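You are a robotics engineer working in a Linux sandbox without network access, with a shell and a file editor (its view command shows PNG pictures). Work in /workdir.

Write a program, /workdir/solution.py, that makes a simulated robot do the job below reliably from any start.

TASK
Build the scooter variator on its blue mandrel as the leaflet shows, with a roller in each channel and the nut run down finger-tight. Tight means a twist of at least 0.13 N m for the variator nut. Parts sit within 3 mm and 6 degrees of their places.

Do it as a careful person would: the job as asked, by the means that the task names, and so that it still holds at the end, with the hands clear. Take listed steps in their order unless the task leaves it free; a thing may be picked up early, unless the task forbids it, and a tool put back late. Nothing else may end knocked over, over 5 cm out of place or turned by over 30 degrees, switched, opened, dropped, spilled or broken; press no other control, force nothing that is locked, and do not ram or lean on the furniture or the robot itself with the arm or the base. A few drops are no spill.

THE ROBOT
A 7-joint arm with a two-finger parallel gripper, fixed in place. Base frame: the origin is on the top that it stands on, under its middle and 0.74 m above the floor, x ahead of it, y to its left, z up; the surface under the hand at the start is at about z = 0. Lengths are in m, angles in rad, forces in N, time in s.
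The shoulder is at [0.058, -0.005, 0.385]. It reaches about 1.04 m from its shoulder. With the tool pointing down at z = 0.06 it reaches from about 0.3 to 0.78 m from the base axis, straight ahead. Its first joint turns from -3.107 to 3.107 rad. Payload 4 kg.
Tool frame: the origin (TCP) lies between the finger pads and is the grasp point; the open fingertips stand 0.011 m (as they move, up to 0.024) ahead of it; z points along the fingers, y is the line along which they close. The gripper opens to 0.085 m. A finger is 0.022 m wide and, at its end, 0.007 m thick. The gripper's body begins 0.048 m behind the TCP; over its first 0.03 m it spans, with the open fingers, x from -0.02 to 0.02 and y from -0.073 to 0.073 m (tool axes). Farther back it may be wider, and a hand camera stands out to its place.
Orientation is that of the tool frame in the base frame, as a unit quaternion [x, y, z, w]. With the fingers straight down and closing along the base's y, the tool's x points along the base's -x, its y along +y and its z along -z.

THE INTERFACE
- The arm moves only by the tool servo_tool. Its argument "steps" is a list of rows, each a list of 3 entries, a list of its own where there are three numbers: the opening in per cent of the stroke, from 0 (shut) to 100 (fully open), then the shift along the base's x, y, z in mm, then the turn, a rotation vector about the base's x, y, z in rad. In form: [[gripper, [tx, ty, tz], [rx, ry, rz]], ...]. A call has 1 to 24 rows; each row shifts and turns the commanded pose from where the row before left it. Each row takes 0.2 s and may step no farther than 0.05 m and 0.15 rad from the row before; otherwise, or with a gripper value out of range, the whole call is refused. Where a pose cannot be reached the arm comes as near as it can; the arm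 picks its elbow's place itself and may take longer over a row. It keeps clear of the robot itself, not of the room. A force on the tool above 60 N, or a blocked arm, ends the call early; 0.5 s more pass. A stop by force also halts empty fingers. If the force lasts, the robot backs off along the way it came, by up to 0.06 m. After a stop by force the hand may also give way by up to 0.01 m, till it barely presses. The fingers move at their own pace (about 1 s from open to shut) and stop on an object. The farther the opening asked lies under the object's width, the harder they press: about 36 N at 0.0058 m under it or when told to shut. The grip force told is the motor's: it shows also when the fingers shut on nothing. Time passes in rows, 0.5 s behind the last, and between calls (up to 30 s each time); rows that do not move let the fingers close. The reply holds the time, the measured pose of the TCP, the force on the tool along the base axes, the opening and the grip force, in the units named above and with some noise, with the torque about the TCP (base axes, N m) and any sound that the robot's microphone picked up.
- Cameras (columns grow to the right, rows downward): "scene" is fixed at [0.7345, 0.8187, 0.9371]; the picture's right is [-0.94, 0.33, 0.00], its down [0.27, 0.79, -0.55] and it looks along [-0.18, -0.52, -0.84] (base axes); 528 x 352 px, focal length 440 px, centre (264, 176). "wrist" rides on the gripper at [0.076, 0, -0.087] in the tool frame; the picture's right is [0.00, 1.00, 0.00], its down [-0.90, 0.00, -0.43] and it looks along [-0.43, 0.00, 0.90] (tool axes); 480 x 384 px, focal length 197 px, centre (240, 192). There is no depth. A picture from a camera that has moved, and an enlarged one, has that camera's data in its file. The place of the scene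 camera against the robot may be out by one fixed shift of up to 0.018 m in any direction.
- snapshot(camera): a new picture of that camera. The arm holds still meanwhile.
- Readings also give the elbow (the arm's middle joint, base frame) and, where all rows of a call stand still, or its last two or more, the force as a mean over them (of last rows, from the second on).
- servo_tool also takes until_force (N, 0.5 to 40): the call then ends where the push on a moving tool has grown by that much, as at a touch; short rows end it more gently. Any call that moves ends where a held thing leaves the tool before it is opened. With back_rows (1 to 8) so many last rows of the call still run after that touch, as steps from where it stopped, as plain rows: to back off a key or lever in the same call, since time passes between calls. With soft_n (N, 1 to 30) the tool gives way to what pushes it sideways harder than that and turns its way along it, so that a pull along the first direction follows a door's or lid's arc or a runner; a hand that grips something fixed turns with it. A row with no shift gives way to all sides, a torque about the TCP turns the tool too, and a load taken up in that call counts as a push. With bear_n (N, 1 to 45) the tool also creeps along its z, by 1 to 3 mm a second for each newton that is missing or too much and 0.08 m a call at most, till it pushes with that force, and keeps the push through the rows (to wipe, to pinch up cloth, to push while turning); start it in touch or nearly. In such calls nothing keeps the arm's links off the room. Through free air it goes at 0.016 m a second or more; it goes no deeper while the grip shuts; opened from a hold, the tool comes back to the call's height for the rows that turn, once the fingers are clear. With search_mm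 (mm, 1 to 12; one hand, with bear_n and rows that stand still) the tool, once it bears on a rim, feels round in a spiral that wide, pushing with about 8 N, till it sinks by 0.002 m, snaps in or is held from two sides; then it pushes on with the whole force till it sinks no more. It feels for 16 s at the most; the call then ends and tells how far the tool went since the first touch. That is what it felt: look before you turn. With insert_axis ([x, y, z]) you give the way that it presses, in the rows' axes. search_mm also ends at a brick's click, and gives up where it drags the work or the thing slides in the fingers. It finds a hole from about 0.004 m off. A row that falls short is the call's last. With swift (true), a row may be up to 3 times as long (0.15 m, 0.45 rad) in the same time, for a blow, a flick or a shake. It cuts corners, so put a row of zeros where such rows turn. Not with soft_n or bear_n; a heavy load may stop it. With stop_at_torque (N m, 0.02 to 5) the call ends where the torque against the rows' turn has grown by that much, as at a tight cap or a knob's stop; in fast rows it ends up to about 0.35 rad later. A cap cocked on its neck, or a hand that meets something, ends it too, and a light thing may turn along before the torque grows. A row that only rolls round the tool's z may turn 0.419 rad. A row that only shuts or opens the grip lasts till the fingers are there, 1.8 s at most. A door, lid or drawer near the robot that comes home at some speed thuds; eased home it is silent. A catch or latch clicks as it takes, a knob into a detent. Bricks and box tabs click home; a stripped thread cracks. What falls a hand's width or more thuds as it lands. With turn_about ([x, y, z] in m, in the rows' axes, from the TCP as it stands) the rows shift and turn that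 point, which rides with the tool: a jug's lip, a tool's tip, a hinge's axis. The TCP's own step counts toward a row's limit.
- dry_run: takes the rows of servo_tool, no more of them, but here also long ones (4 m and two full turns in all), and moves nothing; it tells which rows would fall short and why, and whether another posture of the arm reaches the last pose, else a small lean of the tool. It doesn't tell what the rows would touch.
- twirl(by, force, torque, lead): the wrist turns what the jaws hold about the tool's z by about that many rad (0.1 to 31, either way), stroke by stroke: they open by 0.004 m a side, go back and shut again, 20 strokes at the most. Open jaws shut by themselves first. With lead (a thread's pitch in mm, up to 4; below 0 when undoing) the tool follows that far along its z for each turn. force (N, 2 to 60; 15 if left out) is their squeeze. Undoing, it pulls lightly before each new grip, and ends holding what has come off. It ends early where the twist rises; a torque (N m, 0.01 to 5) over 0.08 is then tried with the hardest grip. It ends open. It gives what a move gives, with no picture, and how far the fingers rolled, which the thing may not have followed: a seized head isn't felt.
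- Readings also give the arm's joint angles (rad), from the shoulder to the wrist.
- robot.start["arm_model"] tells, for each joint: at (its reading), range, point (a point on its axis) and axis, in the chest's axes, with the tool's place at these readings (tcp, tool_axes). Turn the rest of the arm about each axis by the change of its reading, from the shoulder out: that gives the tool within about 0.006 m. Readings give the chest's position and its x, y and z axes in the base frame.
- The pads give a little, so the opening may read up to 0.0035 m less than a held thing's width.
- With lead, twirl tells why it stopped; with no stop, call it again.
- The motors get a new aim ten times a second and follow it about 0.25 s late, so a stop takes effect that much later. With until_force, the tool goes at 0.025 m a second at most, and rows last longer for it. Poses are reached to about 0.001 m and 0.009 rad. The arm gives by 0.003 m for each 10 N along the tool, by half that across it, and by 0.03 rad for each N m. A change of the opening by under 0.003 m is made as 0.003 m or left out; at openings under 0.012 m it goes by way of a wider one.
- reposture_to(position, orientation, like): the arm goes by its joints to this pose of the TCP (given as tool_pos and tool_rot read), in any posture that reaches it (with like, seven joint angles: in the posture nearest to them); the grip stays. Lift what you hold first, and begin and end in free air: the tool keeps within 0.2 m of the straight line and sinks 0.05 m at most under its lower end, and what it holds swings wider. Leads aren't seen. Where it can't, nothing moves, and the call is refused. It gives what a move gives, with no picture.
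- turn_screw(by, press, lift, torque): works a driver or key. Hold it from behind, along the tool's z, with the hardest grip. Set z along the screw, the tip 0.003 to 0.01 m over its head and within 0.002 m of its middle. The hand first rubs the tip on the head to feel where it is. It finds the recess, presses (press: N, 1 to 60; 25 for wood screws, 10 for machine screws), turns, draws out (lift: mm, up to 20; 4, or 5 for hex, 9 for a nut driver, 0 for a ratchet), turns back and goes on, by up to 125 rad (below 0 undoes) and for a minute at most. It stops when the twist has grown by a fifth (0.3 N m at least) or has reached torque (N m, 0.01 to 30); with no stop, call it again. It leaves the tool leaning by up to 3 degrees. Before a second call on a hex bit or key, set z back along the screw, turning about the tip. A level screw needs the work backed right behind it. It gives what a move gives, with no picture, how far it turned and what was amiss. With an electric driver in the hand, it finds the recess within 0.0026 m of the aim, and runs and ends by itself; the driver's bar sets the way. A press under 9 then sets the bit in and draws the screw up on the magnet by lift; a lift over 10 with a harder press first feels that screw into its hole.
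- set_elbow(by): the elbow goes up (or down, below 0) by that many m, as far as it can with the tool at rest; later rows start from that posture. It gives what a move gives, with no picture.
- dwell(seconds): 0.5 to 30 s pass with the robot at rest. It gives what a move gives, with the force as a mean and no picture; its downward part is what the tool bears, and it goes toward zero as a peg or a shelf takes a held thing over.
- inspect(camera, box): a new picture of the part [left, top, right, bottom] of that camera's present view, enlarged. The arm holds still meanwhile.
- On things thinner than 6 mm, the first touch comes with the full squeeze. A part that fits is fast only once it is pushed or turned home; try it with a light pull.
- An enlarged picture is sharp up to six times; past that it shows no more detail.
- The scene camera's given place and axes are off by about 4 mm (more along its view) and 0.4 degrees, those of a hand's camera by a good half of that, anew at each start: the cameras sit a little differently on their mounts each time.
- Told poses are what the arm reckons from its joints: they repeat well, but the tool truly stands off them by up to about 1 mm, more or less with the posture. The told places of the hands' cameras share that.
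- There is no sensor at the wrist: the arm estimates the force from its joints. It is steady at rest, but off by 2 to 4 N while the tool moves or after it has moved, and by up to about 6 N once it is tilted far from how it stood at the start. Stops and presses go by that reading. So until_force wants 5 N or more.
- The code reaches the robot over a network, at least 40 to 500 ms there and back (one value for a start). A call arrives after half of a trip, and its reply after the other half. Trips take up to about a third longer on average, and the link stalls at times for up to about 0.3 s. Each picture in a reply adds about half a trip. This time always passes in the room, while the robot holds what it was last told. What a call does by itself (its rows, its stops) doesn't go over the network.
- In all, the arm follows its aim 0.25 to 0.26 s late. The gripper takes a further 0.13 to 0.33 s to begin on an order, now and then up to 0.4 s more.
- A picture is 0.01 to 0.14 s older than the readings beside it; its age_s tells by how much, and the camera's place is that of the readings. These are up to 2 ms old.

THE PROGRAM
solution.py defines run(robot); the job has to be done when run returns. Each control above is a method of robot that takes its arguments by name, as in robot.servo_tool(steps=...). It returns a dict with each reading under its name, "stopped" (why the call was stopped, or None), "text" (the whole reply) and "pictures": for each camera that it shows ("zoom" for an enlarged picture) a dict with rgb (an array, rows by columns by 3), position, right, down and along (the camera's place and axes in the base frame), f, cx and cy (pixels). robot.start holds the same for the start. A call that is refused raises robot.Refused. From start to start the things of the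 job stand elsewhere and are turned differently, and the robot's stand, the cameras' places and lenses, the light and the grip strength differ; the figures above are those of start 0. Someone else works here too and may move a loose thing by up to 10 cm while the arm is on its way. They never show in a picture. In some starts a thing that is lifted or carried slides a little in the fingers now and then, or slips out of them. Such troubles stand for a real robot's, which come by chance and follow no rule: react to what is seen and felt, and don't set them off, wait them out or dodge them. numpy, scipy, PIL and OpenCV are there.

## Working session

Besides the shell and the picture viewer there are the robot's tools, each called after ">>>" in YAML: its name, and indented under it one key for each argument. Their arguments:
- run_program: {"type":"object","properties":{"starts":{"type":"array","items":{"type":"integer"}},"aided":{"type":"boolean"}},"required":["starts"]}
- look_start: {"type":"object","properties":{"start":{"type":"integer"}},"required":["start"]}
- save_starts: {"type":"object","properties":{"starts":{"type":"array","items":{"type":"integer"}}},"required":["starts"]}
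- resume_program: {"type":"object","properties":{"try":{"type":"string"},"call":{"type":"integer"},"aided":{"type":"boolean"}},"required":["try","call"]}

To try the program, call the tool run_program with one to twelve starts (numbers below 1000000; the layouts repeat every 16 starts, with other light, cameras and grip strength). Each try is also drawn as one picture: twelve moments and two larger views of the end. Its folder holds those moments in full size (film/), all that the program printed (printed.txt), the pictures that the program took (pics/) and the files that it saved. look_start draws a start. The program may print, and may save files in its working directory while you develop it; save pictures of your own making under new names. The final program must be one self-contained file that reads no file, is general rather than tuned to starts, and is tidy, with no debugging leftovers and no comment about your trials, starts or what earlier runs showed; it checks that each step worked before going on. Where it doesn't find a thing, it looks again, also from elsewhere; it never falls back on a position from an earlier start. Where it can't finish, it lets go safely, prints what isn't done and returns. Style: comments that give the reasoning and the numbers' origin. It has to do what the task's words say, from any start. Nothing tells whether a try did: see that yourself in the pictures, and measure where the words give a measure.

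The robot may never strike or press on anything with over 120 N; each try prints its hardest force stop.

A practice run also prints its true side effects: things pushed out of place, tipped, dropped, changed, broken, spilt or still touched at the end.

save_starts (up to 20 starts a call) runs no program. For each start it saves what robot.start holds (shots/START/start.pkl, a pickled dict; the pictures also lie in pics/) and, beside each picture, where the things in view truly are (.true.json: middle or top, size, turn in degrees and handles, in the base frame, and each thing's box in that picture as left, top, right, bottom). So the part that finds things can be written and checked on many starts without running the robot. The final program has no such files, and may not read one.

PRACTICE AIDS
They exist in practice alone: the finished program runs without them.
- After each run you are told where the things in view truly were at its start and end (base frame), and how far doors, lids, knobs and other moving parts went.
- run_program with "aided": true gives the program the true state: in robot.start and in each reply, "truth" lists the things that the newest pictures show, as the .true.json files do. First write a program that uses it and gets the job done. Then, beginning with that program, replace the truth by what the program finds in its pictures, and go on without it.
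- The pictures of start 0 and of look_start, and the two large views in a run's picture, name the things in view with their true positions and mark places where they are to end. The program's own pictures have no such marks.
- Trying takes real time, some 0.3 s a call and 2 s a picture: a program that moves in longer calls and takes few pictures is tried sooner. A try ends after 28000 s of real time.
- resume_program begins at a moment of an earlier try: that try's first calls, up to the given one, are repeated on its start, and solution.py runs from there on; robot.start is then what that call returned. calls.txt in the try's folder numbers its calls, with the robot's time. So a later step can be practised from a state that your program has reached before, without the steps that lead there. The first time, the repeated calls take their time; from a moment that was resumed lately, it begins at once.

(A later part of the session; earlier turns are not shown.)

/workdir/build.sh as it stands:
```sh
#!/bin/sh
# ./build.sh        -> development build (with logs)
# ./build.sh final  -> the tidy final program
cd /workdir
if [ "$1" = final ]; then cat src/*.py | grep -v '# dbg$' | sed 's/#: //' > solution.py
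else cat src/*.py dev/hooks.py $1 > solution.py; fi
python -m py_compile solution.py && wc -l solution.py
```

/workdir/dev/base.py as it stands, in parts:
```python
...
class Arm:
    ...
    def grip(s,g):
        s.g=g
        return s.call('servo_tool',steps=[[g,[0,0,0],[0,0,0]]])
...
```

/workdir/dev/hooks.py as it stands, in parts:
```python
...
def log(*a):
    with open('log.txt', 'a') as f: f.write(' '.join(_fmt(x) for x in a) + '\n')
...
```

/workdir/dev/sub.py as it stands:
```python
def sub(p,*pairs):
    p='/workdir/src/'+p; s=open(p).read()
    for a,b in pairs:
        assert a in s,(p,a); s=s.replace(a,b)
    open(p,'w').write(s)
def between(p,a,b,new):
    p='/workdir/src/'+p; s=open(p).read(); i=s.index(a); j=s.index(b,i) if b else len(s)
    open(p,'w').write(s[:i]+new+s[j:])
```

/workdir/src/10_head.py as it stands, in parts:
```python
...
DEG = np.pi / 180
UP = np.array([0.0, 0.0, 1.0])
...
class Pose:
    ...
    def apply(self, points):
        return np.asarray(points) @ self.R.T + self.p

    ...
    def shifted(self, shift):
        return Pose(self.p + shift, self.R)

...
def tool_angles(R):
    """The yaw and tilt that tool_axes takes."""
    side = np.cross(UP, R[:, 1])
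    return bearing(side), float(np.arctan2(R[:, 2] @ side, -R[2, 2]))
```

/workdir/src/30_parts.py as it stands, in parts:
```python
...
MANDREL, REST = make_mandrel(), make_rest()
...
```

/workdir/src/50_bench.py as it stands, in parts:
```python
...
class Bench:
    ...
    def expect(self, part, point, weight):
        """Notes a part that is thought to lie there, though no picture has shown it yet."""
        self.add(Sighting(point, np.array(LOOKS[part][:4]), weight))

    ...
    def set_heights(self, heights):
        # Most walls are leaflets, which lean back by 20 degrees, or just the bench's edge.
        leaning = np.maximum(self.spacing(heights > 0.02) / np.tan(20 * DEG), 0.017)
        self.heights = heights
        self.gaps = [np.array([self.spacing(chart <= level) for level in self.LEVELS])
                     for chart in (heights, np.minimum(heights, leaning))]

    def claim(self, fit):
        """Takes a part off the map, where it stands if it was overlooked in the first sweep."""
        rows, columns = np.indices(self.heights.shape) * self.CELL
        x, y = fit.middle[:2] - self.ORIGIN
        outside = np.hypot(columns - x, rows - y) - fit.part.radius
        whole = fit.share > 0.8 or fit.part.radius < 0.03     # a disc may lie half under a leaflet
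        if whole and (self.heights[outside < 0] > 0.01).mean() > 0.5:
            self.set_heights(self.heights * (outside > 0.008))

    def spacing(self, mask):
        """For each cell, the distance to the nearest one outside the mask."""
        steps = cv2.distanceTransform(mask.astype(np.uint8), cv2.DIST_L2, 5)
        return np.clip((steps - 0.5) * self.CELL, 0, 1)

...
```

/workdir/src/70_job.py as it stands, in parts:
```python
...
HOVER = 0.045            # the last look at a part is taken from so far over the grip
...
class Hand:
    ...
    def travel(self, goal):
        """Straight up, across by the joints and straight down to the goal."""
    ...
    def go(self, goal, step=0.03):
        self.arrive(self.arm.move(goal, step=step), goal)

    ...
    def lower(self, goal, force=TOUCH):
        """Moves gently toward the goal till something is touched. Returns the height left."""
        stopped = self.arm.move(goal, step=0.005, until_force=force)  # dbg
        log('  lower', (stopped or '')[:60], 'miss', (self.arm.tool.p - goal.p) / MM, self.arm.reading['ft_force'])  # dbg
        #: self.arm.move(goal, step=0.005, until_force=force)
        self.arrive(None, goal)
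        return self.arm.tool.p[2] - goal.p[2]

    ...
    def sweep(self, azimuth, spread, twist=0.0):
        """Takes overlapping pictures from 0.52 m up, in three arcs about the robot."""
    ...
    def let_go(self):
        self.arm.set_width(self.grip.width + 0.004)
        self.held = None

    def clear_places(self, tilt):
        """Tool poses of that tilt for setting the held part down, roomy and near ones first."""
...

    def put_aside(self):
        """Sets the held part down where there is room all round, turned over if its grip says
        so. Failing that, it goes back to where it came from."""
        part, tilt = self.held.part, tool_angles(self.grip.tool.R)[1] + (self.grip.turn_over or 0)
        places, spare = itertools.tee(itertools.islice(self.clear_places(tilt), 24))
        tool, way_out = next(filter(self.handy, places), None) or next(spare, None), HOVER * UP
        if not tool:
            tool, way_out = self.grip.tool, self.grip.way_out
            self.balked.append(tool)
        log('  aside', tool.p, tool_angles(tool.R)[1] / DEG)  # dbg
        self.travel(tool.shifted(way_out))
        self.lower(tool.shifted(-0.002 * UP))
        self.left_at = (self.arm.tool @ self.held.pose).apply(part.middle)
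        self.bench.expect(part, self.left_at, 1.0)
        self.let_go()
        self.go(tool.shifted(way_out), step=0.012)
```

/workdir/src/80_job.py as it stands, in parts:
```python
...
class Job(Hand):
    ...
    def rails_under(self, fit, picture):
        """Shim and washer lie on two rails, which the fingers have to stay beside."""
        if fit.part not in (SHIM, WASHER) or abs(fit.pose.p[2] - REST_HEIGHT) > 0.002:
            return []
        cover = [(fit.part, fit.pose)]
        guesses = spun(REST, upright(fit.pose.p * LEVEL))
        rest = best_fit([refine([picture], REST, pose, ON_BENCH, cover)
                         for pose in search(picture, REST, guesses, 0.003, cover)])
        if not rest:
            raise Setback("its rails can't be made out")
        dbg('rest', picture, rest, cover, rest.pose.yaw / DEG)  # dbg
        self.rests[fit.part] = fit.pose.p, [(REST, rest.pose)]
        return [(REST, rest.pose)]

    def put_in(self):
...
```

>>> run_program:
  starts: [164,165,166,167,168,169,170,171,172,173,174,175]

```text
start 164: the program ran to its end; ended at 1610 s after 842 calls; force stops 0; side effects: none; picture: runs/044_start164/film.png
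truly, at the start (base frame, m): starter dog middle [0.195, 0.645, 0.005], turned 29.0 degrees; finned drive face middle [0.16, 0.768, 0.016], turned 5.0 degrees; copper shim middle [0.203, 0.468, 0.015], turned -103.0 degrees; long drive boss middle [0.338, 0.706, 0.018], turned 136.0 degrees; sliding face middle [0.401, 0.81, 0.021], turned -75.0 degrees; roller weight middle [0.351, 0.647, 0.01], turned -90.0 degrees; roller weight middle [0.477, 0.533, 0.01], turned -38.0 degrees; roller weight middle [0.381, 0.581, 0.01], turned 33.0 degrees; roller weight middle [0.205, 0.586, 0.01], turned -120.0 degrees; roller weight middle [0.472, 0.588, 0.008], turned -98.0 degrees; roller weight middle [0.282, 0.288, 0.01], turned 153.0 degrees; ramp plate middle [0.325, 0.445, 0.009], turned -125.0 degrees; slide guide middle [0.427, 0.292, 0.008], turned 103.0 degrees; slide guide middle [0.364, 0.311, 0.008], turned -65.0 degrees; slide guide middle [0.233, 0.291, 0.008], turned 31.0 degrees; spacer collar middle [0.13, 0.431, 0.006], turned -179.0 degrees
truly, at the end (base frame, m): finned drive face middle [0.295, 0.6, 0.05], turned -15.0 degrees; sliding face middle [0.295, 0.6, 0.088], turned -89.0 degrees; ramp plate middle [0.295, 0.6, 0.106], turned -89.0 degrees; slide guide middle [0.272, 0.56, 0.102], turned -119.0 degrees; slide guide middle [0.271, 0.641, 0.102], turned 121.0 degrees; slide guide middle [0.342, 0.601, 0.102], turned 1.0 degrees; spacer collar middle [0.295, 0.6, 0.121], turned 153.0 degrees; steel washer middle [0.295, 0.6, 0.128], turned -103.0 degrees; variator nut middle [0.295, 0.6, 0.136], turned 66.0 degrees; shim rest middle [0.196, 0.439, 0.007], turned -103.0 degrees; roller holder middle [0.435, 0.605, 0.004], turned -90.0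 degrees; variator leaflet middle [0.614, 0.535, 0.133], turned -90.0 degrees
The variator is built and its nut is tight.

start 165: the program ran to its end; ended at 1344 s after 745 calls; force stops 0; side effects: none; picture: runs/044_start165/film.png
truly, at the start (base frame, m): starter dog middle [0.717, 0.278, 0.005], turned 146.0 degrees; finned drive face middle [0.647, 0.521, 0.016], turned 29.0 degrees; copper shim middle [0.456, 0.205, 0.015], turned -132.0 degrees; long drive boss middle [0.53, 0.367, 0.018], turned -154.0 degrees; sliding face middle [0.878, 0.291, 0.021], turned 161.0 degrees; roller weight middle [0.67, 0.141, 0.01], turned 136.0 degrees; roller weight middle [0.852, 0.169, 0.01], turned 163.0 degrees; roller weight middle [0.716, 0.18, 0.01], turned 46.0 degrees; roller weight middle [0.738, 0.041, 0.01], turned 142.0 degrees; roller weight middle [0.528, 0.246, 0.01], turned -178.0 degrees; roller weight middle [0.665, 0.317, 0.01], turned -80.0 degrees; ramp plate middle [0.536, 0.086, 0.009], turned -162.0 degrees; slide guide middle [0.466, 0.284, 0.008], turned 117.0 degrees; slide guide middle [0.349, 0.1, 0.008], turned -43.0 degrees; slide guide middle [0.486, -0.063, 0.008], turned -160.0 degrees; spacer collar middle [0.364, 0.216, 0.006], turned -16.0 degrees
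truly, at the end (base frame, m): finned drive face middle [0.633, 0.215, 0.05], turned 1.0 degrees; sliding face middle [0.633, 0.216, 0.088], turned 105.0 degrees; ramp plate middle [0.633, 0.216, 0.106], turned -134.0 degrees; slide guide middle [0.645, 0.261, 0.102], turned 75.0 degrees; slide guide middle [0.588, 0.203, 0.102], turned -164.0 degrees; slide guide middle [0.667, 0.183, 0.102], turned -45.0 degrees; spacer collar middle [0.633, 0.216, 0.121], turned -20.0 degrees; steel washer middle [0.633, 0.216, 0.128], turned -162.0 degrees; variator nut middle [0.633, 0.216, 0.136], turned -102.0 degrees; shim rest middle [0.436, 0.183, 0.007], turned -132.0 degrees; roller holder middle [0.735, 0.12, 0.004], turned -135.0 degrees; variator leaflet middle [0.844, -0.035, 0.133], turned -137.0 degrees
The variator is built and its nut is tight.

start 166: the program ran to its end; ended at 1814 s after 929 calls; force stops 0; side effects: none; picture: runs/044_start166/film.png
truly, at the start (base frame, m): starter dog middle [0.44, 0.304, 0.005], turned 135.0 degrees; finned drive face middle [0.571, 0.369, 0.016], turned -43.0 degrees; copper shim middle [0.329, 0.124, 0.015], turned -139.0 degrees; long drive boss middle [0.326, 0.222, 0.018], turned 108.0 degrees; sliding face middle [0.722, 0.215, 0.021], turned 50.0 degrees; roller weight middle [0.456, -0.113, 0.01], turned 68.0 degrees; roller weight middle [0.438, 0.209, 0.01], turned -145.0 degrees; roller weight middle [0.406, 0.177, 0.01], turned -149.0 degrees; roller weight middle [0.518, 0.254, 0.01], turned 86.0 degrees; roller weight middle [0.405, 0.255, 0.01], turned -69.0 degrees; roller weight middle [0.603, 0.19, 0.01], turned 154.0 degrees; ramp plate middle [0.392, 0.013, 0.009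], turned -116.0 degrees; slide guide middle [0.25, 0.272, 0.008], turned 8.0 degrees; slide guide middle [0.26, -0.018, 0.008], turned 17.0 degrees; slide guide middle [0.49, -0.076, 0.008], turned -43.0 degrees; spacer collar middle [0.176, 0.051, 0.006], turned 88.0 degrees
truly, at the end (base frame, m): finned drive face middle [0.492, 0.145, 0.05], turned -50.0 degrees; sliding face middle [0.492, 0.144, 0.088], turned 105.0 degrees; ramp plate middle [0.491, 0.145, 0.106], turned -135.0 degrees; slide guide middle [0.504, 0.19, 0.102], turned 75.0 degrees; slide guide middle [0.525, 0.111, 0.102], turned -45.0 degrees; slide guide middle [0.446, 0.133, 0.102], turned -165.0 degrees; spacer collar middle [0.492, 0.145, 0.121], turned 77.0 degrees; steel washer middle [0.492, 0.145, 0.128], turned -140.0 degrees; variator nut middle [0.491, 0.145, 0.136], turned -104.0 degrees; shim rest middle [0.306, 0.105, 0.007], turned -139.0 degrees; roller holder middle [0.594, 0.049, 0.004], turned -135.0 degrees; variator leaflet middle [0.685, -0.104, 0.133], turned -135.0 degrees
finned drive face: the fingers didn't close on it
drive boss: it slipped out
roller: it slipped out
roller: it slipped out
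roller: it slipped out
The variator is built and its nut is tight.

start 167: the program ran to its end; ended at 1686 s after 792 calls; force stops 0; side effects: none; picture: runs/044_start167/film.png
truly, at the start (base frame, m): starter dog middle [0.323, 0.614, 0.005], turned 94.0 degrees; finned drive face middle [0.064, 0.722, 0.016], turned 31.0 degrees; copper shim middle [0.105, 0.419, 0.015], turned -67.0 degrees; long drive boss middle [0.223, 0.358, 0.018], turned 47.0 degrees; sliding face middle [0.286, 0.736, 0.021], turned 155.0 degrees; roller weight middle [0.406, 0.709, 0.01], turned -92.0 degrees; roller weight middle [0.316, 0.547, 0.01], turned 17.0 degrees; roller weight middle [0.381, 0.411, 0.017], turned 120.0 degrees; roller weight middle [0.372, 0.22, 0.01], turned 161.0 degrees; roller weight middle [0.285, 0.389, 0.01], turned 66.0 degrees; roller weight middle [0.431, 0.483, 0.01], turned 32.0 degrees; ramp plate middle [0.09, 0.541, 0.009], turned -35.0 degrees; slide guide middle [0.302, 0.473, 0.008], turned -134.0 degrees; slide guide middle [0.364, 0.329, 0.008], turned -140.0 degrees; slide guide middle [0.435, 0.443, 0.008], turned -7.0 degrees; spacer collar middle [0.289, 0.264, 0.006], turned 14.0 degrees
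truly, at the end (base frame, m): finned drive face middle [0.245, 0.5, 0.05], turned 40.0 degrees; sliding face middle [0.245, 0.5, 0.088], turned 150.0 degrees; ramp plate middle [0.245, 0.5, 0.106], turned -90.0 degrees; slide guide middle [0.221, 0.46, 0.102], turned -120.0 degrees; slide guide middle [0.292, 0.5, 0.102], turned 0.0 degrees; slide guide middle [0.221, 0.541, 0.102], turned 121.0 degrees; spacer collar middle [0.245, 0.5, 0.121], turned 21.0 degrees; steel washer middle [0.245, 0.501, 0.128], turned -89.0 degrees; variator nut middle [0.245, 0.5, 0.136], turned 59.0 degrees; shim rest middle [0.116, 0.391, 0.007], turned -67.0 degrees; roller holder middle [0.385, 0.505, 0.004], turned -90.0 degrees
The variator is built and its nut is tight.

start 168: the program ran to its end; ended at 1655 s after 817 calls; force stops 0; side effects: none; picture: runs/044_start168/film.png
truly, at the start (base frame, m): starter dog middle [0.32, 0.549, 0.005], turned -54.0 degrees; finned drive face middle [0.003, 0.67, 0.016], turned 77.0 degrees; copper shim middle [0.136, 0.378, 0.015], turned -116.0 degrees; long drive boss middle [0.046, 0.532, 0.018], turned 50.0 degrees; sliding face middle [0.33, 0.714, 0.021], turned -75.0 degrees; roller weight middle [0.101, 0.579, 0.01], turned -140.0 degrees; roller weight middle [0.205, 0.686, 0.01], turned 138.0 degrees; roller weight middle [0.18, 0.64, 0.01], turned 1.0 degrees; roller weight middle [0.164, 0.592, 0.01], turned 54.0 degrees; roller weight middle [0.428, 0.567, 0.01], turned 42.0 degrees; roller weight middle [0.382, 0.245, 0.01], turned -148.0 degrees; ramp plate middle [0.282, 0.367, 0.009], turned 86.0 degrees; slide guide middle [0.378, 0.305, 0.008], turned 139.0 degrees; slide guide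 middle [0.184, 0.445, 0.008], turned 58.0 degrees; slide guide middle [0.296, 0.255, 0.008], turned 169.0 degrees; spacer collar middle [0.214, 0.267, 0.006], turned 98.0 degrees
truly, at the end (base frame, m): finned drive face middle [0.245, 0.5, 0.05], turned 55.0 degrees; sliding face middle [0.245, 0.5, 0.088], turned -89.0 degrees; ramp plate middle [0.245, 0.5, 0.106], turned 151.0 degrees; slide guide middle [0.292, 0.501, 0.102], turned 1.0 degrees; slide guide middle [0.221, 0.54, 0.102], turned 121.0 degrees; slide guide middle [0.222, 0.459, 0.102], turned -119.0 degrees; spacer collar middle [0.245, 0.5, 0.121], turned 98.0 degrees; steel washer middle [0.245, 0.5, 0.128], turned -106.0 degrees; variator nut middle [0.245, 0.5, 0.136], turned 120.0 degrees; shim rest middle [0.123, 0.351, 0.007], turned -116.0 degrees; roller holder middle [0.385, 0.505, 0.004], turned -90.0 degrees; variator leaflet middle [0.556, 0.499, 0.133], turned -91.0 degrees
drive boss: it isn't where it was
The variator is built and its nut is tight.

start 169: the program ran to its end; ended at 1457 s after 767 calls; force stops 0; side effects: none; picture: runs/044_start169/film.png
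truly, at the start (base frame, m): starter dog middle [0.633, 0.453, 0.005], turned 58.0 degrees; finned drive face middle [0.763, 0.407, 0.016], turned 61.0 degrees; copper shim middle [0.478, 0.187, 0.015], turned -136.0 degrees; long drive boss middle [0.749, 0.21, 0.018], turned 152.0 degrees; sliding face middle [0.872, 0.283, 0.021], turned 109.0 degrees; roller weight middle [0.681, 0.052, 0.017], turned 152.0 degrees; roller weight middle [0.521, 0.39, 0.01], turned -2.0 degrees; roller weight middle [0.568, 0.306, 0.01], turned 167.0 degrees; roller weight middle [0.612, 0.344, 0.01], turned 89.0 degrees; roller weight middle [0.617, 0.009, 0.01], turned 165.0 degrees; roller weight middle [0.393, 0.042, 0.01], turned -132.0 degrees; ramp plate middle [0.53, 0.074, 0.009], turned 119.0 degrees; slide guide middle [0.519, 0.318, 0.008], turned 79.0 degrees; slide guide middle [0.753, 0.056, 0.008], turned -89.0 degrees; slide guide middle [0.403, 0.328, 0.008], turned -169.0 degrees; spacer collar middle [0.636, 0.112, 0.006], turned 113.0 degrees
truly, at the end (base frame, m): finned drive face middle [0.633, 0.216, 0.05], turned 56.0 degrees; sliding face middle [0.633, 0.215, 0.088], turned 106.0 degrees; ramp plate middle [0.633, 0.216, 0.106], turned 106.0 degrees; slide guide middle [0.645, 0.261, 0.102], turned 76.0 degrees; slide guide middle [0.588, 0.203, 0.102], turned -164.0 degrees; slide guide middle [0.667, 0.183, 0.102], turned -44.0 degrees; spacer collar middle [0.633, 0.216, 0.121], turned 27.0 degrees; steel washer middle [0.633, 0.216, 0.128], turned -165.0 degrees; variator nut middle [0.633, 0.216, 0.136], turned -162.0 degrees; shim rest middle [0.456, 0.166, 0.007], turned -136.0 degrees; roller holder middle [0.731, 0.109, 0.004],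 turned -135.0 degrees; variator leaflet middle [0.864, -0.014, 0.133], turned -136.0 degrees
ramp plate: it slipped out
The variator is built and its nut is tight.

start 170: the program ran to its end; ended at 1566 s after 737 calls; force stops 0; side effects: none; picture: runs/044_start170/film.png
truly, at the start (base frame, m): starter dog middle [0.527, 0.372, 0.005], turned 33.0 degrees; finned drive face middle [0.657, 0.319, 0.016], turned -139.0 degrees; copper shim middle [0.376, 0.179, 0.015], turned -144.0 degrees; long drive boss middle [0.711, 0.417, 0.018], turned 135.0 degrees; sliding face middle [0.785, 0.247, 0.021], turned -130.0 degrees; roller weight middle [0.601, 0.118, 0.01], turned -88.0 degrees; roller weight middle [0.513, 0.304, 0.01], turned -137.0 degrees; roller weight middle [0.432, 0.236, 0.01], turned 50.0 degrees; roller weight middle [0.412, 0.286, 0.01], turned -76.0 degrees; roller weight middle [0.649, 0.188, 0.01], turned -152.0 degrees; roller weight middle [0.328, -0.098, 0.01], turned -113.0 degrees; ramp plate middle [0.46, 0.08, 0.009], turned -162.0 degrees; slide guide middle [0.329, 0.024, 0.008], turned 74.0 degrees; slide guide middle [0.289, -0.062, 0.008], turned -88.0 degrees; slide guide middle [0.428, -0.092, 0.008], turned 71.0 degrees; spacer collar middle [0.564, 0.27, 0.006], turned 12.0 degrees
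truly, at the end (base frame, m): finned drive face middle [0.527, 0.18, 0.05], turned -140.0 degrees; sliding face middle [0.527, 0.18, 0.088], turned -136.0 degrees; ramp plate middle [0.527, 0.18, 0.106], turned -136.0 degrees; slide guide middle [0.54, 0.226, 0.102], turned 74.0 degrees; slide guide middle [0.482, 0.169, 0.102], turned -166.0 degrees; slide guide middle [0.56, 0.146, 0.102], turned -46.0 degrees; spacer collar middle [0.527, 0.18, 0.121], turned -36.0 degrees; steel washer middle [0.527, 0.18, 0.128], turned -145.0 degrees; variator nut middle [0.527, 0.18, 0.136], turned -104.0 degrees; shim rest middle [0.352, 0.162, 0.007], turned -144.0 degrees; roller holder middle [0.629, 0.085, 0.004], turned -135.0 degrees
The variator is built and its nut is tight.

start 171: the program ran to its end; ended at 1400 s after 775 calls; force stops 0; side effects: none; picture: runs/044_start171/film.png
truly, at the start (base frame, m): starter dog middle [0.73, 0.307, 0.005], turned 62.0 degrees; finned drive face middle [0.718, 0.491, 0.016], turned -130.0 degrees; copper shim middle [0.471, 0.188, 0.015], turned -158.0 degrees; long drive boss middle [0.611, 0.39, 0.018], turned 111.0 degrees; sliding face middle [0.883, 0.276, 0.021], turned -48.0 degrees; roller weight middle [0.662, 0.124, 0.01], turned -162.0 degrees; roller weight middle [0.82, 0.129, 0.01], turned 131.0 degrees; roller weight middle [0.743, 0.223, 0.01], turned 19.0 degrees; roller weight middle [0.543, 0.25, 0.01], turned 169.0 degrees; roller weight middle [0.612, -0.012, 0.01], turned -29.0 degrees; roller weight middle [0.604, 0.334, 0.01], turned 114.0 degrees; ramp plate middle [0.542, 0.079, 0.009], turned -162.0 degrees; slide guide middle [0.42, 0.279, 0.008], turned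 -91.0 degrees; slide guide middle [0.58, -0.031, 0.008], turned -103.0 degrees; slide guide middle [0.522, -0.097, 0.008], turned 175.0 degrees; spacer collar middle [0.356, 0.114, 0.006], turned 67.0 degrees
truly, at the end (base frame, m): finned drive face middle [0.633, 0.216, 0.05], turned -140.0 degrees; sliding face middle [0.633, 0.216, 0.088], turned -14.0 degrees; ramp plate middle [0.633, 0.216, 0.106], turned -134.0 degrees; slide guide middle [0.645, 0.262, 0.102], turned 76.0 degrees; slide guide middle [0.667, 0.183, 0.102], turned -44.0 degrees; slide guide middle [0.588, 0.203, 0.102], turned -165.0 degrees; spacer collar middle [0.633, 0.216, 0.121], turned 54.0 degrees; steel washer middle [0.633, 0.216, 0.128], turned -166.0 degrees; variator nut middle [0.633, 0.216, 0.136], turned 16.0 degrees; shim rest middle [0.444, 0.177, 0.007], turned -158.0 degrees; roller holder middle [0.735, 0.12, 0.004], turned -135.0 degrees; variator leaflet middle [0.858, -0.01, 0.133], turned -135.0 degrees
The variator is built and its nut is tight.

start 172: the program ran to its end; ended at 1350 s after 729 calls; force stops 0; side effects: none; picture: runs/044_start172/film.png
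truly, at the start (base frame, m): starter dog middle [0.095, 0.624, 0.005], turned 75.0 degrees; finned drive face middle [0.233, 0.798, 0.016], turned -92.0 degrees; copper shim middle [0.198, 0.409, 0.015], turned -84.0 degrees; long drive boss middle [0.116, 0.707, 0.018], turned 158.0 degrees; sliding face middle [0.408, 0.774, 0.021], turned -112.0 degrees; roller weight middle [0.457, 0.402, 0.01], turned 52.0 degrees; roller weight middle [0.177, 0.601, 0.01], turned -18.0 degrees; roller weight middle [0.445, 0.479, 0.015], turned -2.0 degrees; roller weight middle [0.359, 0.599, 0.01], turned -142.0 degrees; roller weight middle [0.247, 0.222, 0.01], turned -138.0 degrees; roller weight middle [0.198, 0.558, 0.01], turned 24.0 degrees; ramp plate middle [0.325, 0.395, 0.009], turned -125.0 degrees; slide guide middle [0.117, 0.346, 0.008], turned 145.0 degrees; slide guide middle [0.107, 0.409, 0.008], turned -146.0 degrees; slide guide middle [0.378, 0.247, 0.008], turned -54.0 degrees; spacer collar middle [0.308, 0.277, 0.006], turned -163.0 degrees
truly, at the end (base frame, m): finned drive face middle [0.295, 0.55, 0.05], turned -109.0 degrees; sliding face middle [0.295, 0.55, 0.088], turned -90.0 degrees; ramp plate middle [0.295, 0.55, 0.106], turned -90.0 degrees; slide guide middle [0.271, 0.51, 0.102], turned -120.0 degrees; slide guide middle [0.271, 0.591, 0.102], turned 119.0 degrees; slide guide middle [0.342, 0.55, 0.102], turned -1.0 degrees; spacer collar middle [0.295, 0.55, 0.121], turned -142.0 degrees; steel washer middle [0.295, 0.551, 0.128], turned -121.0 degrees; variator nut middle [0.295, 0.55, 0.136], turned 123.0 degrees; shim rest middle [0.201, 0.38, 0.007], turned -84.0 degrees; roller holder middle [0.435, 0.555, 0.004],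 turned -90.0 degrees
The variator is built and its nut is tight.

start 173: the program ran to its end; ended at 1936 s after 943 calls; force stops 0; side effects: none; picture: runs/044_start173/film.png
truly, at the start (base frame, m): starter dog middle [0.114, 0.582, 0.005], turned -98.0 degrees; finned drive face middle [0.155, 0.821, 0.016], turned -65.0 degrees; copper shim middle [0.16, 0.474, 0.015], turned -98.0 degrees; long drive boss middle [0.272, 0.699, 0.018], turned 33.0 degrees; sliding face middle [0.366, 0.817, 0.021], turned -78.0 degrees; roller weight middle [0.381, 0.716, 0.01], turned 112.0 degrees; roller weight middle [0.468, 0.632, 0.01], turned 143.0 degrees; roller weight middle [0.355, 0.61, 0.01], turned -36.0 degrees; roller weight middle [0.373, 0.258, 0.01], turned -154.0 degrees; roller weight middle [0.454, 0.338, 0.01], turned -27.0 degrees; roller weight middle [0.399, 0.607, 0.01], turned -38.0 degrees; ramp plate middle [0.315, 0.446, 0.009], turned -156.0 degrees; slide guide middle [0.478, 0.281, 0.008], turned 139.0 degrees; slide guide middle [0.273, 0.295, 0.008], turned 74.0 degrees; slide guide middle [0.314, 0.333, 0.008], turned 160.0 degrees; spacer collar middle [0.396, 0.318, 0.006], turned -56.0 degrees
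truly, at the end (base frame, m): finned drive face middle [0.295, 0.6, 0.05], turned -84.0 degrees; sliding face middle [0.295, 0.6, 0.088], turned -90.0 degrees; ramp plate middle [0.295, 0.6, 0.106], turned -90.0 degrees; slide guide middle [0.272, 0.559, 0.102], turned -119.0 degrees; slide guide middle [0.271, 0.64, 0.102], turned 121.0 degrees; slide guide middle [0.342, 0.6, 0.102], turned 1.0 degrees; spacer collar middle [0.295, 0.6, 0.121], turned -38.0 degrees; steel washer middle [0.295, 0.599, 0.128], turned -117.0 degrees; variator nut middle [0.295, 0.6, 0.136], turned -1.0 degrees; shim rest middle [0.169, 0.455, 0.007], turned -93.0 degrees; roller holder middle [0.435, 0.605, 0.004], turned -90.0 degrees; variator leaflet middle [0.599, 0.536, 0.133], turned -92.0 degrees
roller: the fingers didn't close on it
roller: the fingers didn't close on it
roller: the fingers didn't close on it
The variator is built and its nut is tight.

start 174: the program ran to its end; ended at 1706 s after 803 calls; force stops 0; side effects: none; picture: runs/044_start174/film.png
truly, at the start (base frame, m): starter dog middle [0.168, 0.609, 0.005], turned -100.0 degrees; finned drive face middle [0.111, 0.795, 0.016], turned 137.0 degrees; copper shim middle [0.136, 0.51, 0.015], turned -85.0 degrees; long drive boss middle [0.379, 0.598, 0.018], turned 5.0 degrees; sliding face middle [0.386, 0.751, 0.021], turned -92.0 degrees; roller weight middle [0.271, 0.625, 0.01], turned 75.0 degrees; roller weight middle [0.232, 0.577, 0.01], turned 125.0 degrees; roller weight middle [0.38, 0.247, 0.01], turned -30.0 degrees; roller weight middle [0.052, 0.531, 0.01], turned -16.0 degrees; roller weight middle [0.333, 0.263, 0.01], turned -7.0 degrees; roller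 weight middle [0.212, 0.495, 0.01], turned 129.0 degrees; ramp plate middle [0.325, 0.395, 0.009], turned -125.0 degrees; slide guide middle [0.48, 0.428, 0.008], turned -146.0 degrees; slide guide middle [0.21, 0.311, 0.008], turned -179.0 degrees; slide guide middle [0.458, 0.355, 0.008], turned 79.0 degrees; spacer collar middle [0.491, 0.642, 0.006], turned 172.0 degrees
truly, at the end (base frame, m): finned drive face middle [0.295, 0.55, 0.05], turned 113.0 degrees; sliding face middle [0.295, 0.55, 0.088], turned -89.0 degrees; ramp plate middle [0.295, 0.55, 0.106], turned -90.0 degrees; slide guide middle [0.272, 0.509, 0.102], turned -119.0 degrees; slide guide middle [0.271, 0.591, 0.102], turned 121.0 degrees; slide guide middle [0.342, 0.551, 0.102], turned 1.0 degrees; spacer collar middle [0.295, 0.55, 0.121], turned 61.0 degrees; steel washer middle [0.295, 0.551, 0.128], turned -102.0 degrees; variator nut middle [0.295, 0.55, 0.136], turned -119.0 degrees; shim rest middle [0.139, 0.48, 0.007], turned -85.0 degrees; roller holder middle [0.435, 0.555, 0.004], turned -90.0 degrees; variator leaflet middle [0.623, 0.5, 0.133], turned -89.0 degrees
The variator is built and its nut is tight.

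start 175: the program ran to its end; ended at 1859 s after 951 calls; force stops 0; side effects: none; picture: runs/044_start175/film.png
truly, at the start (base frame, m): starter dog middle [0.554, 0.242, 0.005], turned -36.0 degrees; finned drive face middle [0.548, 0.404, 0.016], turned 152.0 degrees; copper shim middle [0.336, 0.225, 0.015], turned -120.0 degrees; long drive boss middle [0.455, -0.025, 0.018], turned 134.0 degrees; sliding face middle [0.729, 0.269, 0.021], turned -128.0 degrees; roller weight middle [0.393, 0.106, 0.01], turned -49.0 degrees; roller weight middle [0.403, 0.04, 0.01], turned -6.0 degrees; roller weight middle [0.622, 0.0, 0.01], turned -142.0 degrees; roller weight middle [0.522, -0.025, 0.008], turned -20.0 degrees; roller weight middle [0.302, 0.05, 0.01], turned 130.0 degrees; roller weight middle [0.403, 0.187, 0.01], turned 36.0 degrees; ramp plate middle [0.428, 0.284, 0.009], turned 47.0 degrees; slide guide middle [0.285, 0.098, 0.008], turned -37.0 degrees; slide guide middle [0.282, -0.015, 0.008], turned 18.0 degrees; slide guide middle [0.406, -0.045, 0.008], turned -37.0 degrees; spacer collar middle [0.246, -0.075, 0.006], turned -20.0 degrees
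truly, at the end (base frame, m): finned drive face middle [0.492, 0.145, 0.05], turned 55.0 degrees; sliding face middle [0.492, 0.145, 0.088], turned -14.0 degrees; ramp plate middle [0.492, 0.145, 0.106], turned -14.0 degrees; slide guide middle [0.503, 0.191, 0.102], turned 76.0 degrees; slide guide middle [0.447, 0.132, 0.102], turned -164.0 degrees; slide guide middle [0.526, 0.112, 0.102], turned -44.0 degrees; spacer collar middle [0.492, 0.145, 0.121], turned -32.0 degrees; steel washer middle [0.491, 0.145, 0.128], turned -154.0 degrees; variator nut middle [0.491, 0.145, 0.136], turned 15.0 degrees; shim rest middle [0.321, 0.199, 0.007], turned -120.0 degrees; roller holder middle [0.603, 0.079, 0.004], turned -138.0 degrees; variator leaflet middle [0.708, -0.1, 0.133], turned -134.0 degrees
roller: it slipped out
The variator is built and its nut is tight.
```

```bash
cd /workdir; grep -v '  go t' runs/044_start173/log.txt | grep -B12 -A1 'SETBACK' | grep -v 'turn_\|check\| off \|reached' | cut -c1-150 | head -70
```

```text
  lower  miss [0.02 0.03 -0.10] [0.2, 0.2, 0.7]
STATE 10 call 477 told 75.42 0.15 -86.92
== roller 0 t 828
  d068_find_roller 0.771 at [468.7 633.0 10.0] 0.404 []
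  grip cost 6.33 yaw/tilt -19.7 30 open 0.0348 turn 0 r 0.743
  d069_hover_roller 0.916 at [468.3 632.0 11.0] [-0.39 -0.95 0.96]
  lower  miss [-0.12 -0.67 -0.76] [2.0, 0.5, 0.4]
  closed 0 for 22.8 34.5
SETBACK the fingers didn't close on it at [459.8 625.2 34.3]
== roller 1 t 861
--
  lower  miss [-0.05 -0.36 -0.81] [1.6, 0.6, 1.3]
  closed 15.1 for 19.3 42.7
  aside [0.15 0.47 0.03] 40
  REFUSED [1.9 0.78 0.13 1.8 0.78 0.91 -2.3] [1.4 0.58 0.0 2.4 -0.00 -0.53 0.0]
  lower stopped in row 8: the force on the tool changed by as much a miss [1.1 0.25 17.3] [1.0, 1.9, 1.9]
  d072_find_roller 0.588 at [157.9 482.3 10.1] 0.201 []
  d073_locate_roller 0.804 at [165.0 491.3 20.5] True 27.3
  d074_locate_roller 0.804 at [165.0 491.3 20.5] True 27.3
  grip cost 0.00016 yaw/tilt -4.16 45 open 0.032 turn -1.57 r 0.486
  d075_hover_roller 0.755 at [165.0 490.0 21.7] [0.01 -1.3 1.2]
  lower  miss [-0.21 -0.24 -0.38] [1.4, 0.4, 1.0]
  closed 0 for 20 32.8
SETBACK the fingers didn't close on it at [160.1 473.2 39.9]
== roller 2 t 962
  d076_find_roller 0.603 at [167.2 482.2 10.0] 0.209 []
  d077_locate_roller 0.88 at [169.4 503.8 21.1] True 43.1
  d078_locate_roller 0.88 at [169.4 503.8 21.1] True 43.1
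  grip cost 0.00326 yaw/tilt 18.8 45 open 0.032 turn -1.57 r 0.5
  d079_hover_roller 0.831 at [169.4 502.8 22.2] [0.04 -1.0 1.0]
  lower  miss [-0.64 0.10 -0.10] [0.1, 0.5, 2.6]
  closed 0 for 20 32
SETBACK the fingers didn't close on it at [170.5 485.8 40.1]
== roller 3 t 1005
```

```bash
cd /workdir && grep -v '  go t' runs/044_start166/log.txt | grep -B7 -A5 'SETBACK' | grep -v 'turn_\|check\| off \|reached' | cut -c1-150 | head -70; grep -v '  go t' runs/044_start168/log.txt | grep -B4 -A5 'SETBACK' | cut -c1-150
```

```text
STATE 1 call 145 told 75.85 -0.01 -86.84
== finned drive face 0 t 189
  d019_find_finned 0.993 at [571.1 367.9 15.8] 0.909 [('sliding face', 0.25)]
  grip cost 0.232 yaw/tilt -35 0 open 0.0422 turn None r 0.63
  d020_hover_finned 0.976 at [571.2 368.3 16.4] [0.17 0.48 0.67]
  lower  miss [-0.43 0.05 -0.69] [0.6, -1.2, 2.1]
  closed 0 for 30.2 27.6
SETBACK the fingers didn't close on it at [570.8 368.3 44.6]
== finned drive face 1 t 226
  d021_find_finned 0.0609 at [586.1 358.0 15.5] -0.459 [('sliding face', 0.05)]
  d022_find_finned 0.993 at [625.9 298.3 15.8] 0.909 [('sliding face', 0.25)]
  grip cost 0.221 yaw/tilt 2.08 0 open 0.0422 turn None r 0.64
  d023_hover_finned 0.959 at [626.0 298.3 16.5] [0.06 -0.01 0.64]
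--
STATE 3 call 231 told 75.88 -0.07 -86.83
== drive boss 0 t 342
  d031_find_drive 0.955 at [325.4 222.5 17.8] 0.606 [('washer', 0.46)]
  grip cost 0.000603 yaw/tilt 3.55 0 open 0.036 turn None r 0.346
  d032_hover_drive 0.888 at [325.9 221.7 18.6] [0.50 -0.83 0.80]
  lower  miss [-0.22 -0.11 -0.08] [0.3, 0.2, 1.6]
  closed 24 for 24 34.7
SETBACK it slipped out at [325.8 221.7 81.7]
== drive boss 1 t 370
  d033_find_drive 0.973 at [326.1 221.9 18.0] 0.623 [('washer', 0.42)]
  grip cost 0.000876 yaw/tilt 6.49 0 open 0.036 turn None r 0.347
  d034_hover_drive 0.893 at [325.9 221.7 18.5] [-0.20 -0.21 0.51]
  lower  miss [-0.03 0.12 -0.16] [0.6, -0.4, 3.2]
--
== roller 0 t 697
  d065_find_roller 0.919 at [426.5 219.8 10.5] 0.49 []
  grip cost 4.29 yaw/tilt 94 -10 open 0.032 turn 0 r 0.427
  d066_hover_roller 0.778 at [426.3 219.5 11.6] [-0.24 -0.25 1.0]
  lower  miss [0.38 0.07 -0.36] [1.3, -0.1, 1.7]
  closed 20 for 20 34.9
  aside [0.45 0.32 0.03] -10
SETBACK it slipped out at [447.4 306.6 87.5]
== roller 1 t 735
  d067_find_roller 0.713 at [423.6 344.3 7.8] 0.298 []
  d068_locate_roller 0.746 at [423.9 344.4 6.7] True 180
  d069_locate_roller 0.746 at [423.9 344.4 6.7] True 180
  grip cost 0.000513 yaw/tilt -7.45 45 open 0.032 turn -1.57 r 0.484
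--
STATE 10 call 543 told 75.82 0.02 -86.86
== roller 0 t 867
  d079_find_roller 0.817 at [405.0 255.1 10.3] 0.408 []
  grip cost 0.125 yaw/tilt 74.6 0 open 0.027 turn None r 0.429
  d080_hover_roller 0.91 at [404.9 254.9 11.8] [-0.10 -0.20 1.5]
  lower  miss [0.27 -0.21 0.23] [1.5, 0.5, 3.0]
  closed 14.9 for 15 34.6
SETBACK it slipped out at [417.6 236.5 92.3]
--
  aside [0.45 0.31 0.03] 5
  lower stopped in row 10: the force on the tool changed by as much  miss [-0.52 -0.35 3.5] [1.9, -0.9, 2.3]
  d091_find_roller 0.806 at [447.2 315.5 10.2] 0.436 []
  grip cost 0.149 yaw/tilt 89.8 0 open 0.027 turn None r 0.5
  d092_hover_roller 0.876 at [447.6 315.6 11.9] [0.44 0.01 1.7]
  lower  miss [0.07 0.24 0.27] [0.3, 0.3, 2.5]
  closed 14.9 for 15 34.4
SETBACK it slipped out at [461.8 259.7 92.4]
  REFUSED [1.2 0.34 0.00 2.2 -0.00 0.38 0.00] [1.6 0.33 0.0 2.3 -0.0 0.10 0.0]
  d026_find_drive 0.866 at [45.8 531.7 17.5] 0.506 [('washer', 0.4)]
  grip cost 0.00148 yaw/tilt 12.6 0 open 0.036 turn None r 0.532
  d027_hover_drive 0.012 at [40.8 528.8 23.4] [-5.0 -2.8 5.9]
SETBACK it isn't where it was at [45.9 532.6 81.9]
== drive boss 1 t 320
  d028_find_drive 0.521 at [101.2 321.2 12.2] 0.142 [('washer', 0.99)]
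  d029_find_drive 0.567 at [390.5 -126.8 12.0] 0.191 [('washer', 0.3)]
  d030_find_drive 0.423 at [395.6 -306.9 11.9] 0.0364 [('washer', 0.33)]
  REFUSED [1.2 -0.10 -0.02 1.9 -0.00 1.4 0.64] [2.0 0.16 0.0 1.7 -0.13 1.2 0.69]
```

```bash
cd /workdir && R=runs/044_start173; python - <<'E'
import cv2,numpy as np,glob
R='/workdir/runs/044_start173/'
ims=[cv2.imread(glob.glob(R+n+'*.jpg')[0]) for n in ('d068','d069','d071','d073','d079')]
m=cv2.imread(R+'map.png'); print(m.shape)
m=cv2.resize(m[0:384,0:480],(480,384))
cv2.imwrite('/tmp/m.png',np.vstack([np.hstack(ims[:3]),np.hstack(ims[3:]+[m])]))
E
grep -v '  go t' $R/log.txt | awk '/== roller 1 t 861/{f=1} /STATE 11/{f=0} f' | cut -c1-130 | sed -n '1,5p;28,50p'
```

```text
(700, 630, 3)
== roller 1 t 861
  d070_find_roller 0.746 at [495.8 662.7 10.2] 0.349 []
  grip cost 9.17 yaw/tilt -55.6 40 open 0.0313 turn 0 r 0.783
  d071_hover_roller 0.862 at [494.6 662.3 11.4] [-1.2 -0.50 1.3]
  lower  miss [-0.05 -0.36 -0.81] [1.6, 0.6, 1.3]
  d080_find_roller 0.881 at [246.9 672.4 10.3] 0.459 [('nut', 0.35)]
  grip cost 5.91 yaw/tilt 77.7 -15 open 0.032 turn 0 r 0.699
  d081_hover_roller 0.83 at [246.2 672.5 11.4] [-0.77 0.11 1.1]
  lower  miss [-0.63 -0.29 -0.37] [1.4, -0.8, 1.0]
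  closed 19.6 for 20 43
  aside [0.16 0.50 0.03] -15
  lower stopped in row 9: the force on the tool changed by as much a miss [0.28 -0.22 17.4] [0.2, -0.7, 0.9]
  d082_find_roller 0.67 at [168.2 498.8 10.1] 0.266 []
  d083_locate_roller 0.873 at [142.6 482.6 11.0] True 160
  d084_locate_roller 0.873 at [142.6 482.6 11.0] True 160
  grip cost 3.99 yaw/tilt -44.7 45 open 0.032 turn -1.57 r 0.477
  REFUSED [0.56 0.49 -0.06 2.1 -0.94 0.75 2.3] [1.9 0.58 0.0 2.1 1.5 0.73 -2.5]
  d085_hover_roller 0.752 at [141.8 481.5 11.9] [-0.75 -1.0 0.88]
  lower  miss [0.82 0.66 0.32] [1.3, -0.2, 1.9]
  closed 20.3 for 20 43.1
  aside [0.07 0.49 0.03] -45
  lower stopped in row 10: the force on the tool changed by as much  miss [0.03 0.12 3.2] [0.9, 0.5, -1.2]
  d086_find_roller 0.844 at [69.7 472.8 10.3] 0.504 []
  grip cost 0.113 yaw/tilt -76.7 0 open 0.027 turn None r 0.473
  d087_hover_roller 0.912 at [70.3 471.6 11.6] [0.60 -1.2 1.3]
  lower  miss [-0.37 -0.13 0.16] [1.3, -1.3, 0.4]
  closed 14.8 for 15 43.1
  d088_hand_roller 0.946 at [267.7 616.0 115.2] [-0.26 0.16 -0.03] [0.09 0.11 0.17] 
```

View /tmp/m.png

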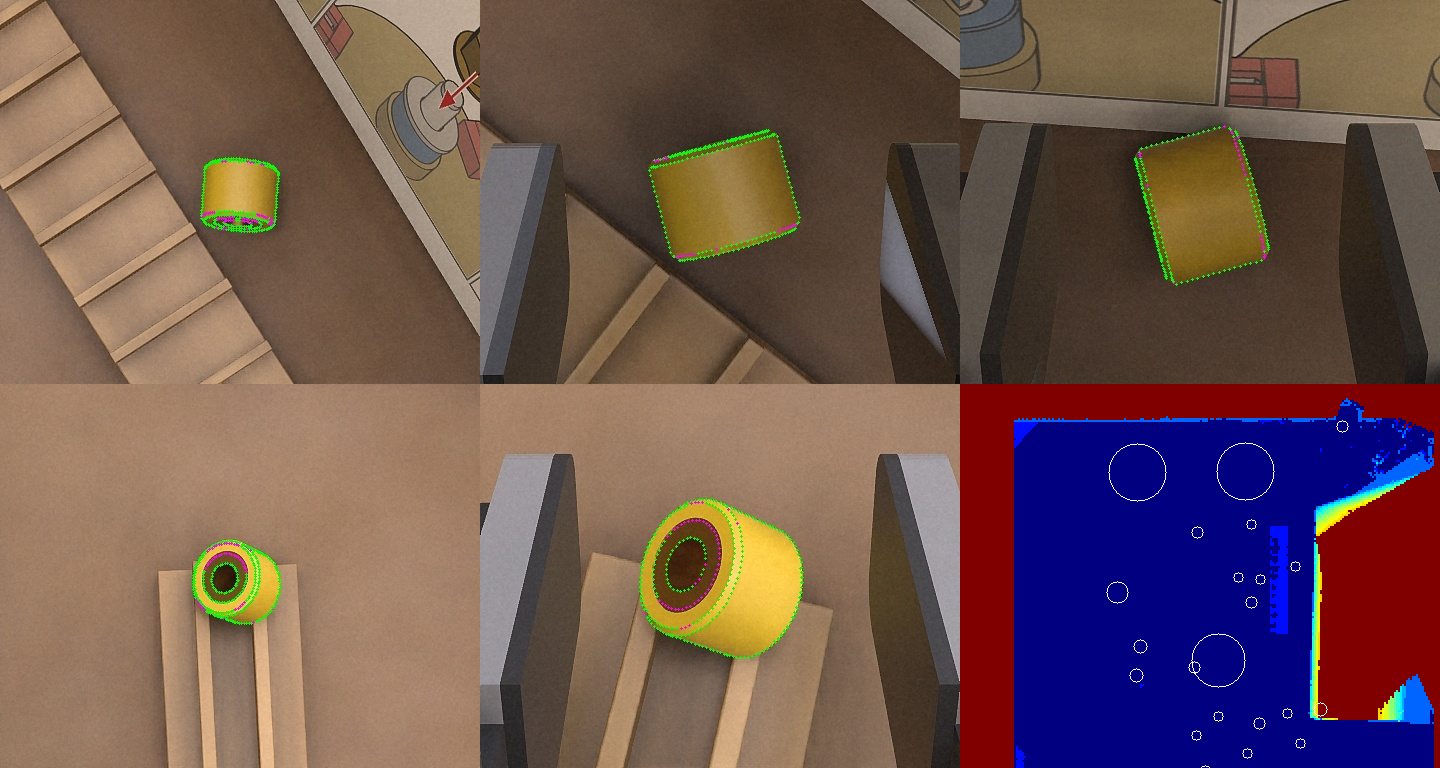

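```bash
cd /workdir/dev && cat > ed.py <<'E'
from sub import *
between('50_bench.py','    def claim(self, fit):','    def spacing(',
'''    def distances(self, point):
        """For each cell, its distance from the point."""
        rows, columns = np.indices(self.heights.shape) * self.CELL
        x, y = point[:2] - self.ORIGIN
        return np.hypot(columns - x, rows - y)

    def claim(self, fit):
        """Takes a part off the map, where it stands if it was overlooked in the first sweep."""
        outside = self.distances(fit.middle) - fit.part.radius
        whole = fit.share > 0.8 or fit.part.radius < 0.03     # a disc may lie half under a leaflet
        if whole and (self.heights[outside < 0] > 0.01).mean() > 0.5:
            self.set_heights(self.heights * (outside > 0.008))

    def note_rack(self, point):
        """Puts a piece of a rack on the map, where it is missing if it passed for bare bench."""
        rack = self.LEVELS[1] * (self.distances(point) < 0.022)      # racks are 40 mm wide at most
        self.set_heights(np.maximum(self.heights, rack))

''')
between('70_job.py','    def put_aside(self):',None,
'''    def put_aside(self):
        """Sets the held part down where there is room all round, turned over if its grip says
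        so. Failing that, it goes back to where it came from."""
        part, tilt = self.held.part, tool_angles(self.grip.tool.R)[1] + (self.grip.turn_over or 0)
        for last_try in (False, True):
            places, spare = itertools.tee(itertools.islice(self.clear_places(tilt), 24))
            tool, way_out = next(filter(self.handy, places), None) or next(spare, None), HOVER * UP
            if not tool:
                tool, way_out = self.grip.tool, self.grip.way_out
                self.balked.append(tool)
            log('  aside', tool.p, tool_angles(tool.R)[1] / DEG)  # dbg
            self.travel(tool.shifted(way_out))
            # A part that has slid touches a few mm early; over 8 mm early, something lies there.
            if self.lower(tool.shifted(-0.002 * UP)) < 0.01 or last_try:
                break
            self.bench.note_rack(tool.apply(self.held.middle))
            self.go(tool.shifted(way_out), step=0.012)
        self.left_at = self.arm.tool.apply(self.held.middle)
        self.bench.expect(part, self.left_at, 1.0)
        self.let_go()
        self.go(tool.shifted(way_out), step=0.012)
''')
sub('80_job.py',
('''        self.rests[fit.part] = fit.pose.p, [(REST, rest.pose)]
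''','''        self.rests[fit.part] = fit.pose.p, [(REST, rest.pose)]
        self.bench.note_rack(fit.middle)
'''))
E
python ed.py && cd .. && ./build.sh && cat src/*.py | grep -v '# dbg$' | sed 's/#: //' | awk 'length>100'; cat dev/drop.py; grep -h -A1 '^  aside' /dev/null; for f in runs/04[14]_*/log.txt runs/037_*/log.txt; do grep -v '  go t' $f | grep -A1 '^  aside' | grep lower | sed 's/.*miss \[\([^]]*\)\].*/\1/' | awk '{printf "%s ", $3}'; done; echo; grep -c REFUSED runs/044_*/log.txt | tr '\n' ' '; grep -h 'FAILED\|unsettled' runs/044_*/log.txt | cut -c1-80 | head; python dev/ins.py 044 | tail -22
```

```text
2372 solution.py


# ---- drop injection (development only): opens the jaws at a random point of a carry ----
import random as _random
_RND = _random.Random()
_DROP = dict(left=None, chance={'roller': 0.15, 'slide guide': 0.2}, default=0.25, count=0, most=4, span=(0.0, 0.5))
_take0 = Hand.take
def _take(self, fit, grip):
    if not _DROP.get('seeded'):
        _RND.seed(int(self.mandrel.p[0] * 1e7)); _DROP['seeded'] = True
    _DROP['left'] = None
    _take0(self, fit, grip)
    key = fit.part.name
    if _DROP['count'] < _DROP['most'] and _DROP.get('last') != (key, len(self.built)) and _RND.random() < _DROP['chance'].get(key, _DROP['default']):
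        way = flat_distance(fit.middle, self.mandrel.p) + (0.04 if fit.part in (ROLLER, GUIDE) else 0.11)
        _DROP['left'] = _RND.uniform(0, way); _DROP['last'] = (key, len(self.built))
Hand.take = _take
_move0, _swing0 = Arm.move, Arm.swing
def _lose(arm):
    _DROP['left'] = None; _DROP['count'] += 1
    log('INJECT drop at', arm.tool.p / MM)
    arm.set_width(arm.width + 0.003); arm.set_width(0.0)
def _between(a, b, k):
    return Pose(a.p + (b.p - a.p) * k, turn(Rotation.from_matrix(b.R @ a.R.T).as_rotvec() * k) @ a.R)
def _move(self, *goals, **o):
    if _DROP['left'] is not None and self.opening == 0 and len(goals) == 1 and 'until_force' not in o:
        d = np.linalg.norm(goals[0].p - self.aim.p)
        if _DROP['left'] < d:
            k = _DROP['left'] / d; _DROP['left'] = None
            _move0(self, _between(self.aim, goals[0], k), **o); _lose(self)
            return 'the held thing left'
        _DROP['left'] -= d
    return _move0(self, *goals, **o)
def _swing(self, tool):
    if _DROP['left'] is not None and self.opening == 0:
        d = np.linalg.norm(tool.p - self.aim.p)
        if _DROP['left'] < d:
            way = self.way_to(self.posture(tool)); k = int(_DROP['left'] / d * len(way)); _DROP['left'] = None
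            if k: _move0(self, *way[:k], step=0.045)
            _lose(self)
            return 'the held thing left'
        _DROP['left'] -= d
    return _swing0(self, tool)
Arm.move, Arm.swing = _move, _swing
2.6 2.3 2.9 5.8 2.3 2.0 3.4 3.4 17.0 2.4 2.7 2.7 3.5 3.2 2.1 2.6 2.9 3.4 2.0 3.4 3.0 2.9 2.5 3.1 2.7 3.5 1.7 2.3 2.3 3.0 2.6 3.5 17.4 3.2 2.7 3.7 3.4 3.6 3.3 2.9 1.4 1.4 2.4 6.2 2.2 3.0 2.2 2.7 2.9 3.0 2.9 2.3 1.9 1.3 5.6 3.5 3.7 3.3 1.9 1.9 3.0 3.3 3.5 2.5 3.3 1.2 1.7 1.9 
runs/044_start164/log.txt:3 runs/044_start165/log.txt:0 runs/044_start166/log.txt:0 runs/044_start167/log.txt:7 runs/044_start168/log.txt:11 runs/044_start169/log.txt:0 runs/044_start170/log.txt:0 runs/044_start171/log.txt:0 runs/044_start172/log.txt:5 runs/044_start173/log.txt:5 runs/044_start174/log.txt:3 runs/044_start175/log.txt:1   unsettled [107.7 -62.5 16.0]
  unsettled [107.8 -62.9 16.5]
  unsettled [107.8 -62.9 16.5]
  unsettled [67.2 65.3 23.2]
  unsettled [67.4 65.2 23.1]
  unsettled [67.4 65.2 23.1]
  unsettled [-7.8 -1.3 7.9]
  unsettled [100.0 -58.5 16.2]
  unsettled [100.3 -58.3 16.1]
  unsettled [100.3 -58.3 16.1]
starter dog 12 {1: 12}
finned drive face 12 {1: 12}
copper shim 12 {1: 11, 4: 1}
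drive boss 12 {1: 12}
sliding face 12 {1: 12}
roller 72 {1: 71, 2: 1}
ramp plate 12 {1: 12}
slide guide 36 {1: 33, 2: 3}
spacer collar 12 {1: 12}
washer 12 {1: 12}
nut 12 {1: 11, 2: 1}
copper shim 044_start171 [56, 55, 54, 10]
nut 044_start167 [9, 0]
roller 044_start167 [11, 8]
slide guide 044_start169 [4, -1]
slide guide 044_start170 [5, -1]
slide guide 044_start175 [5, -1]
```

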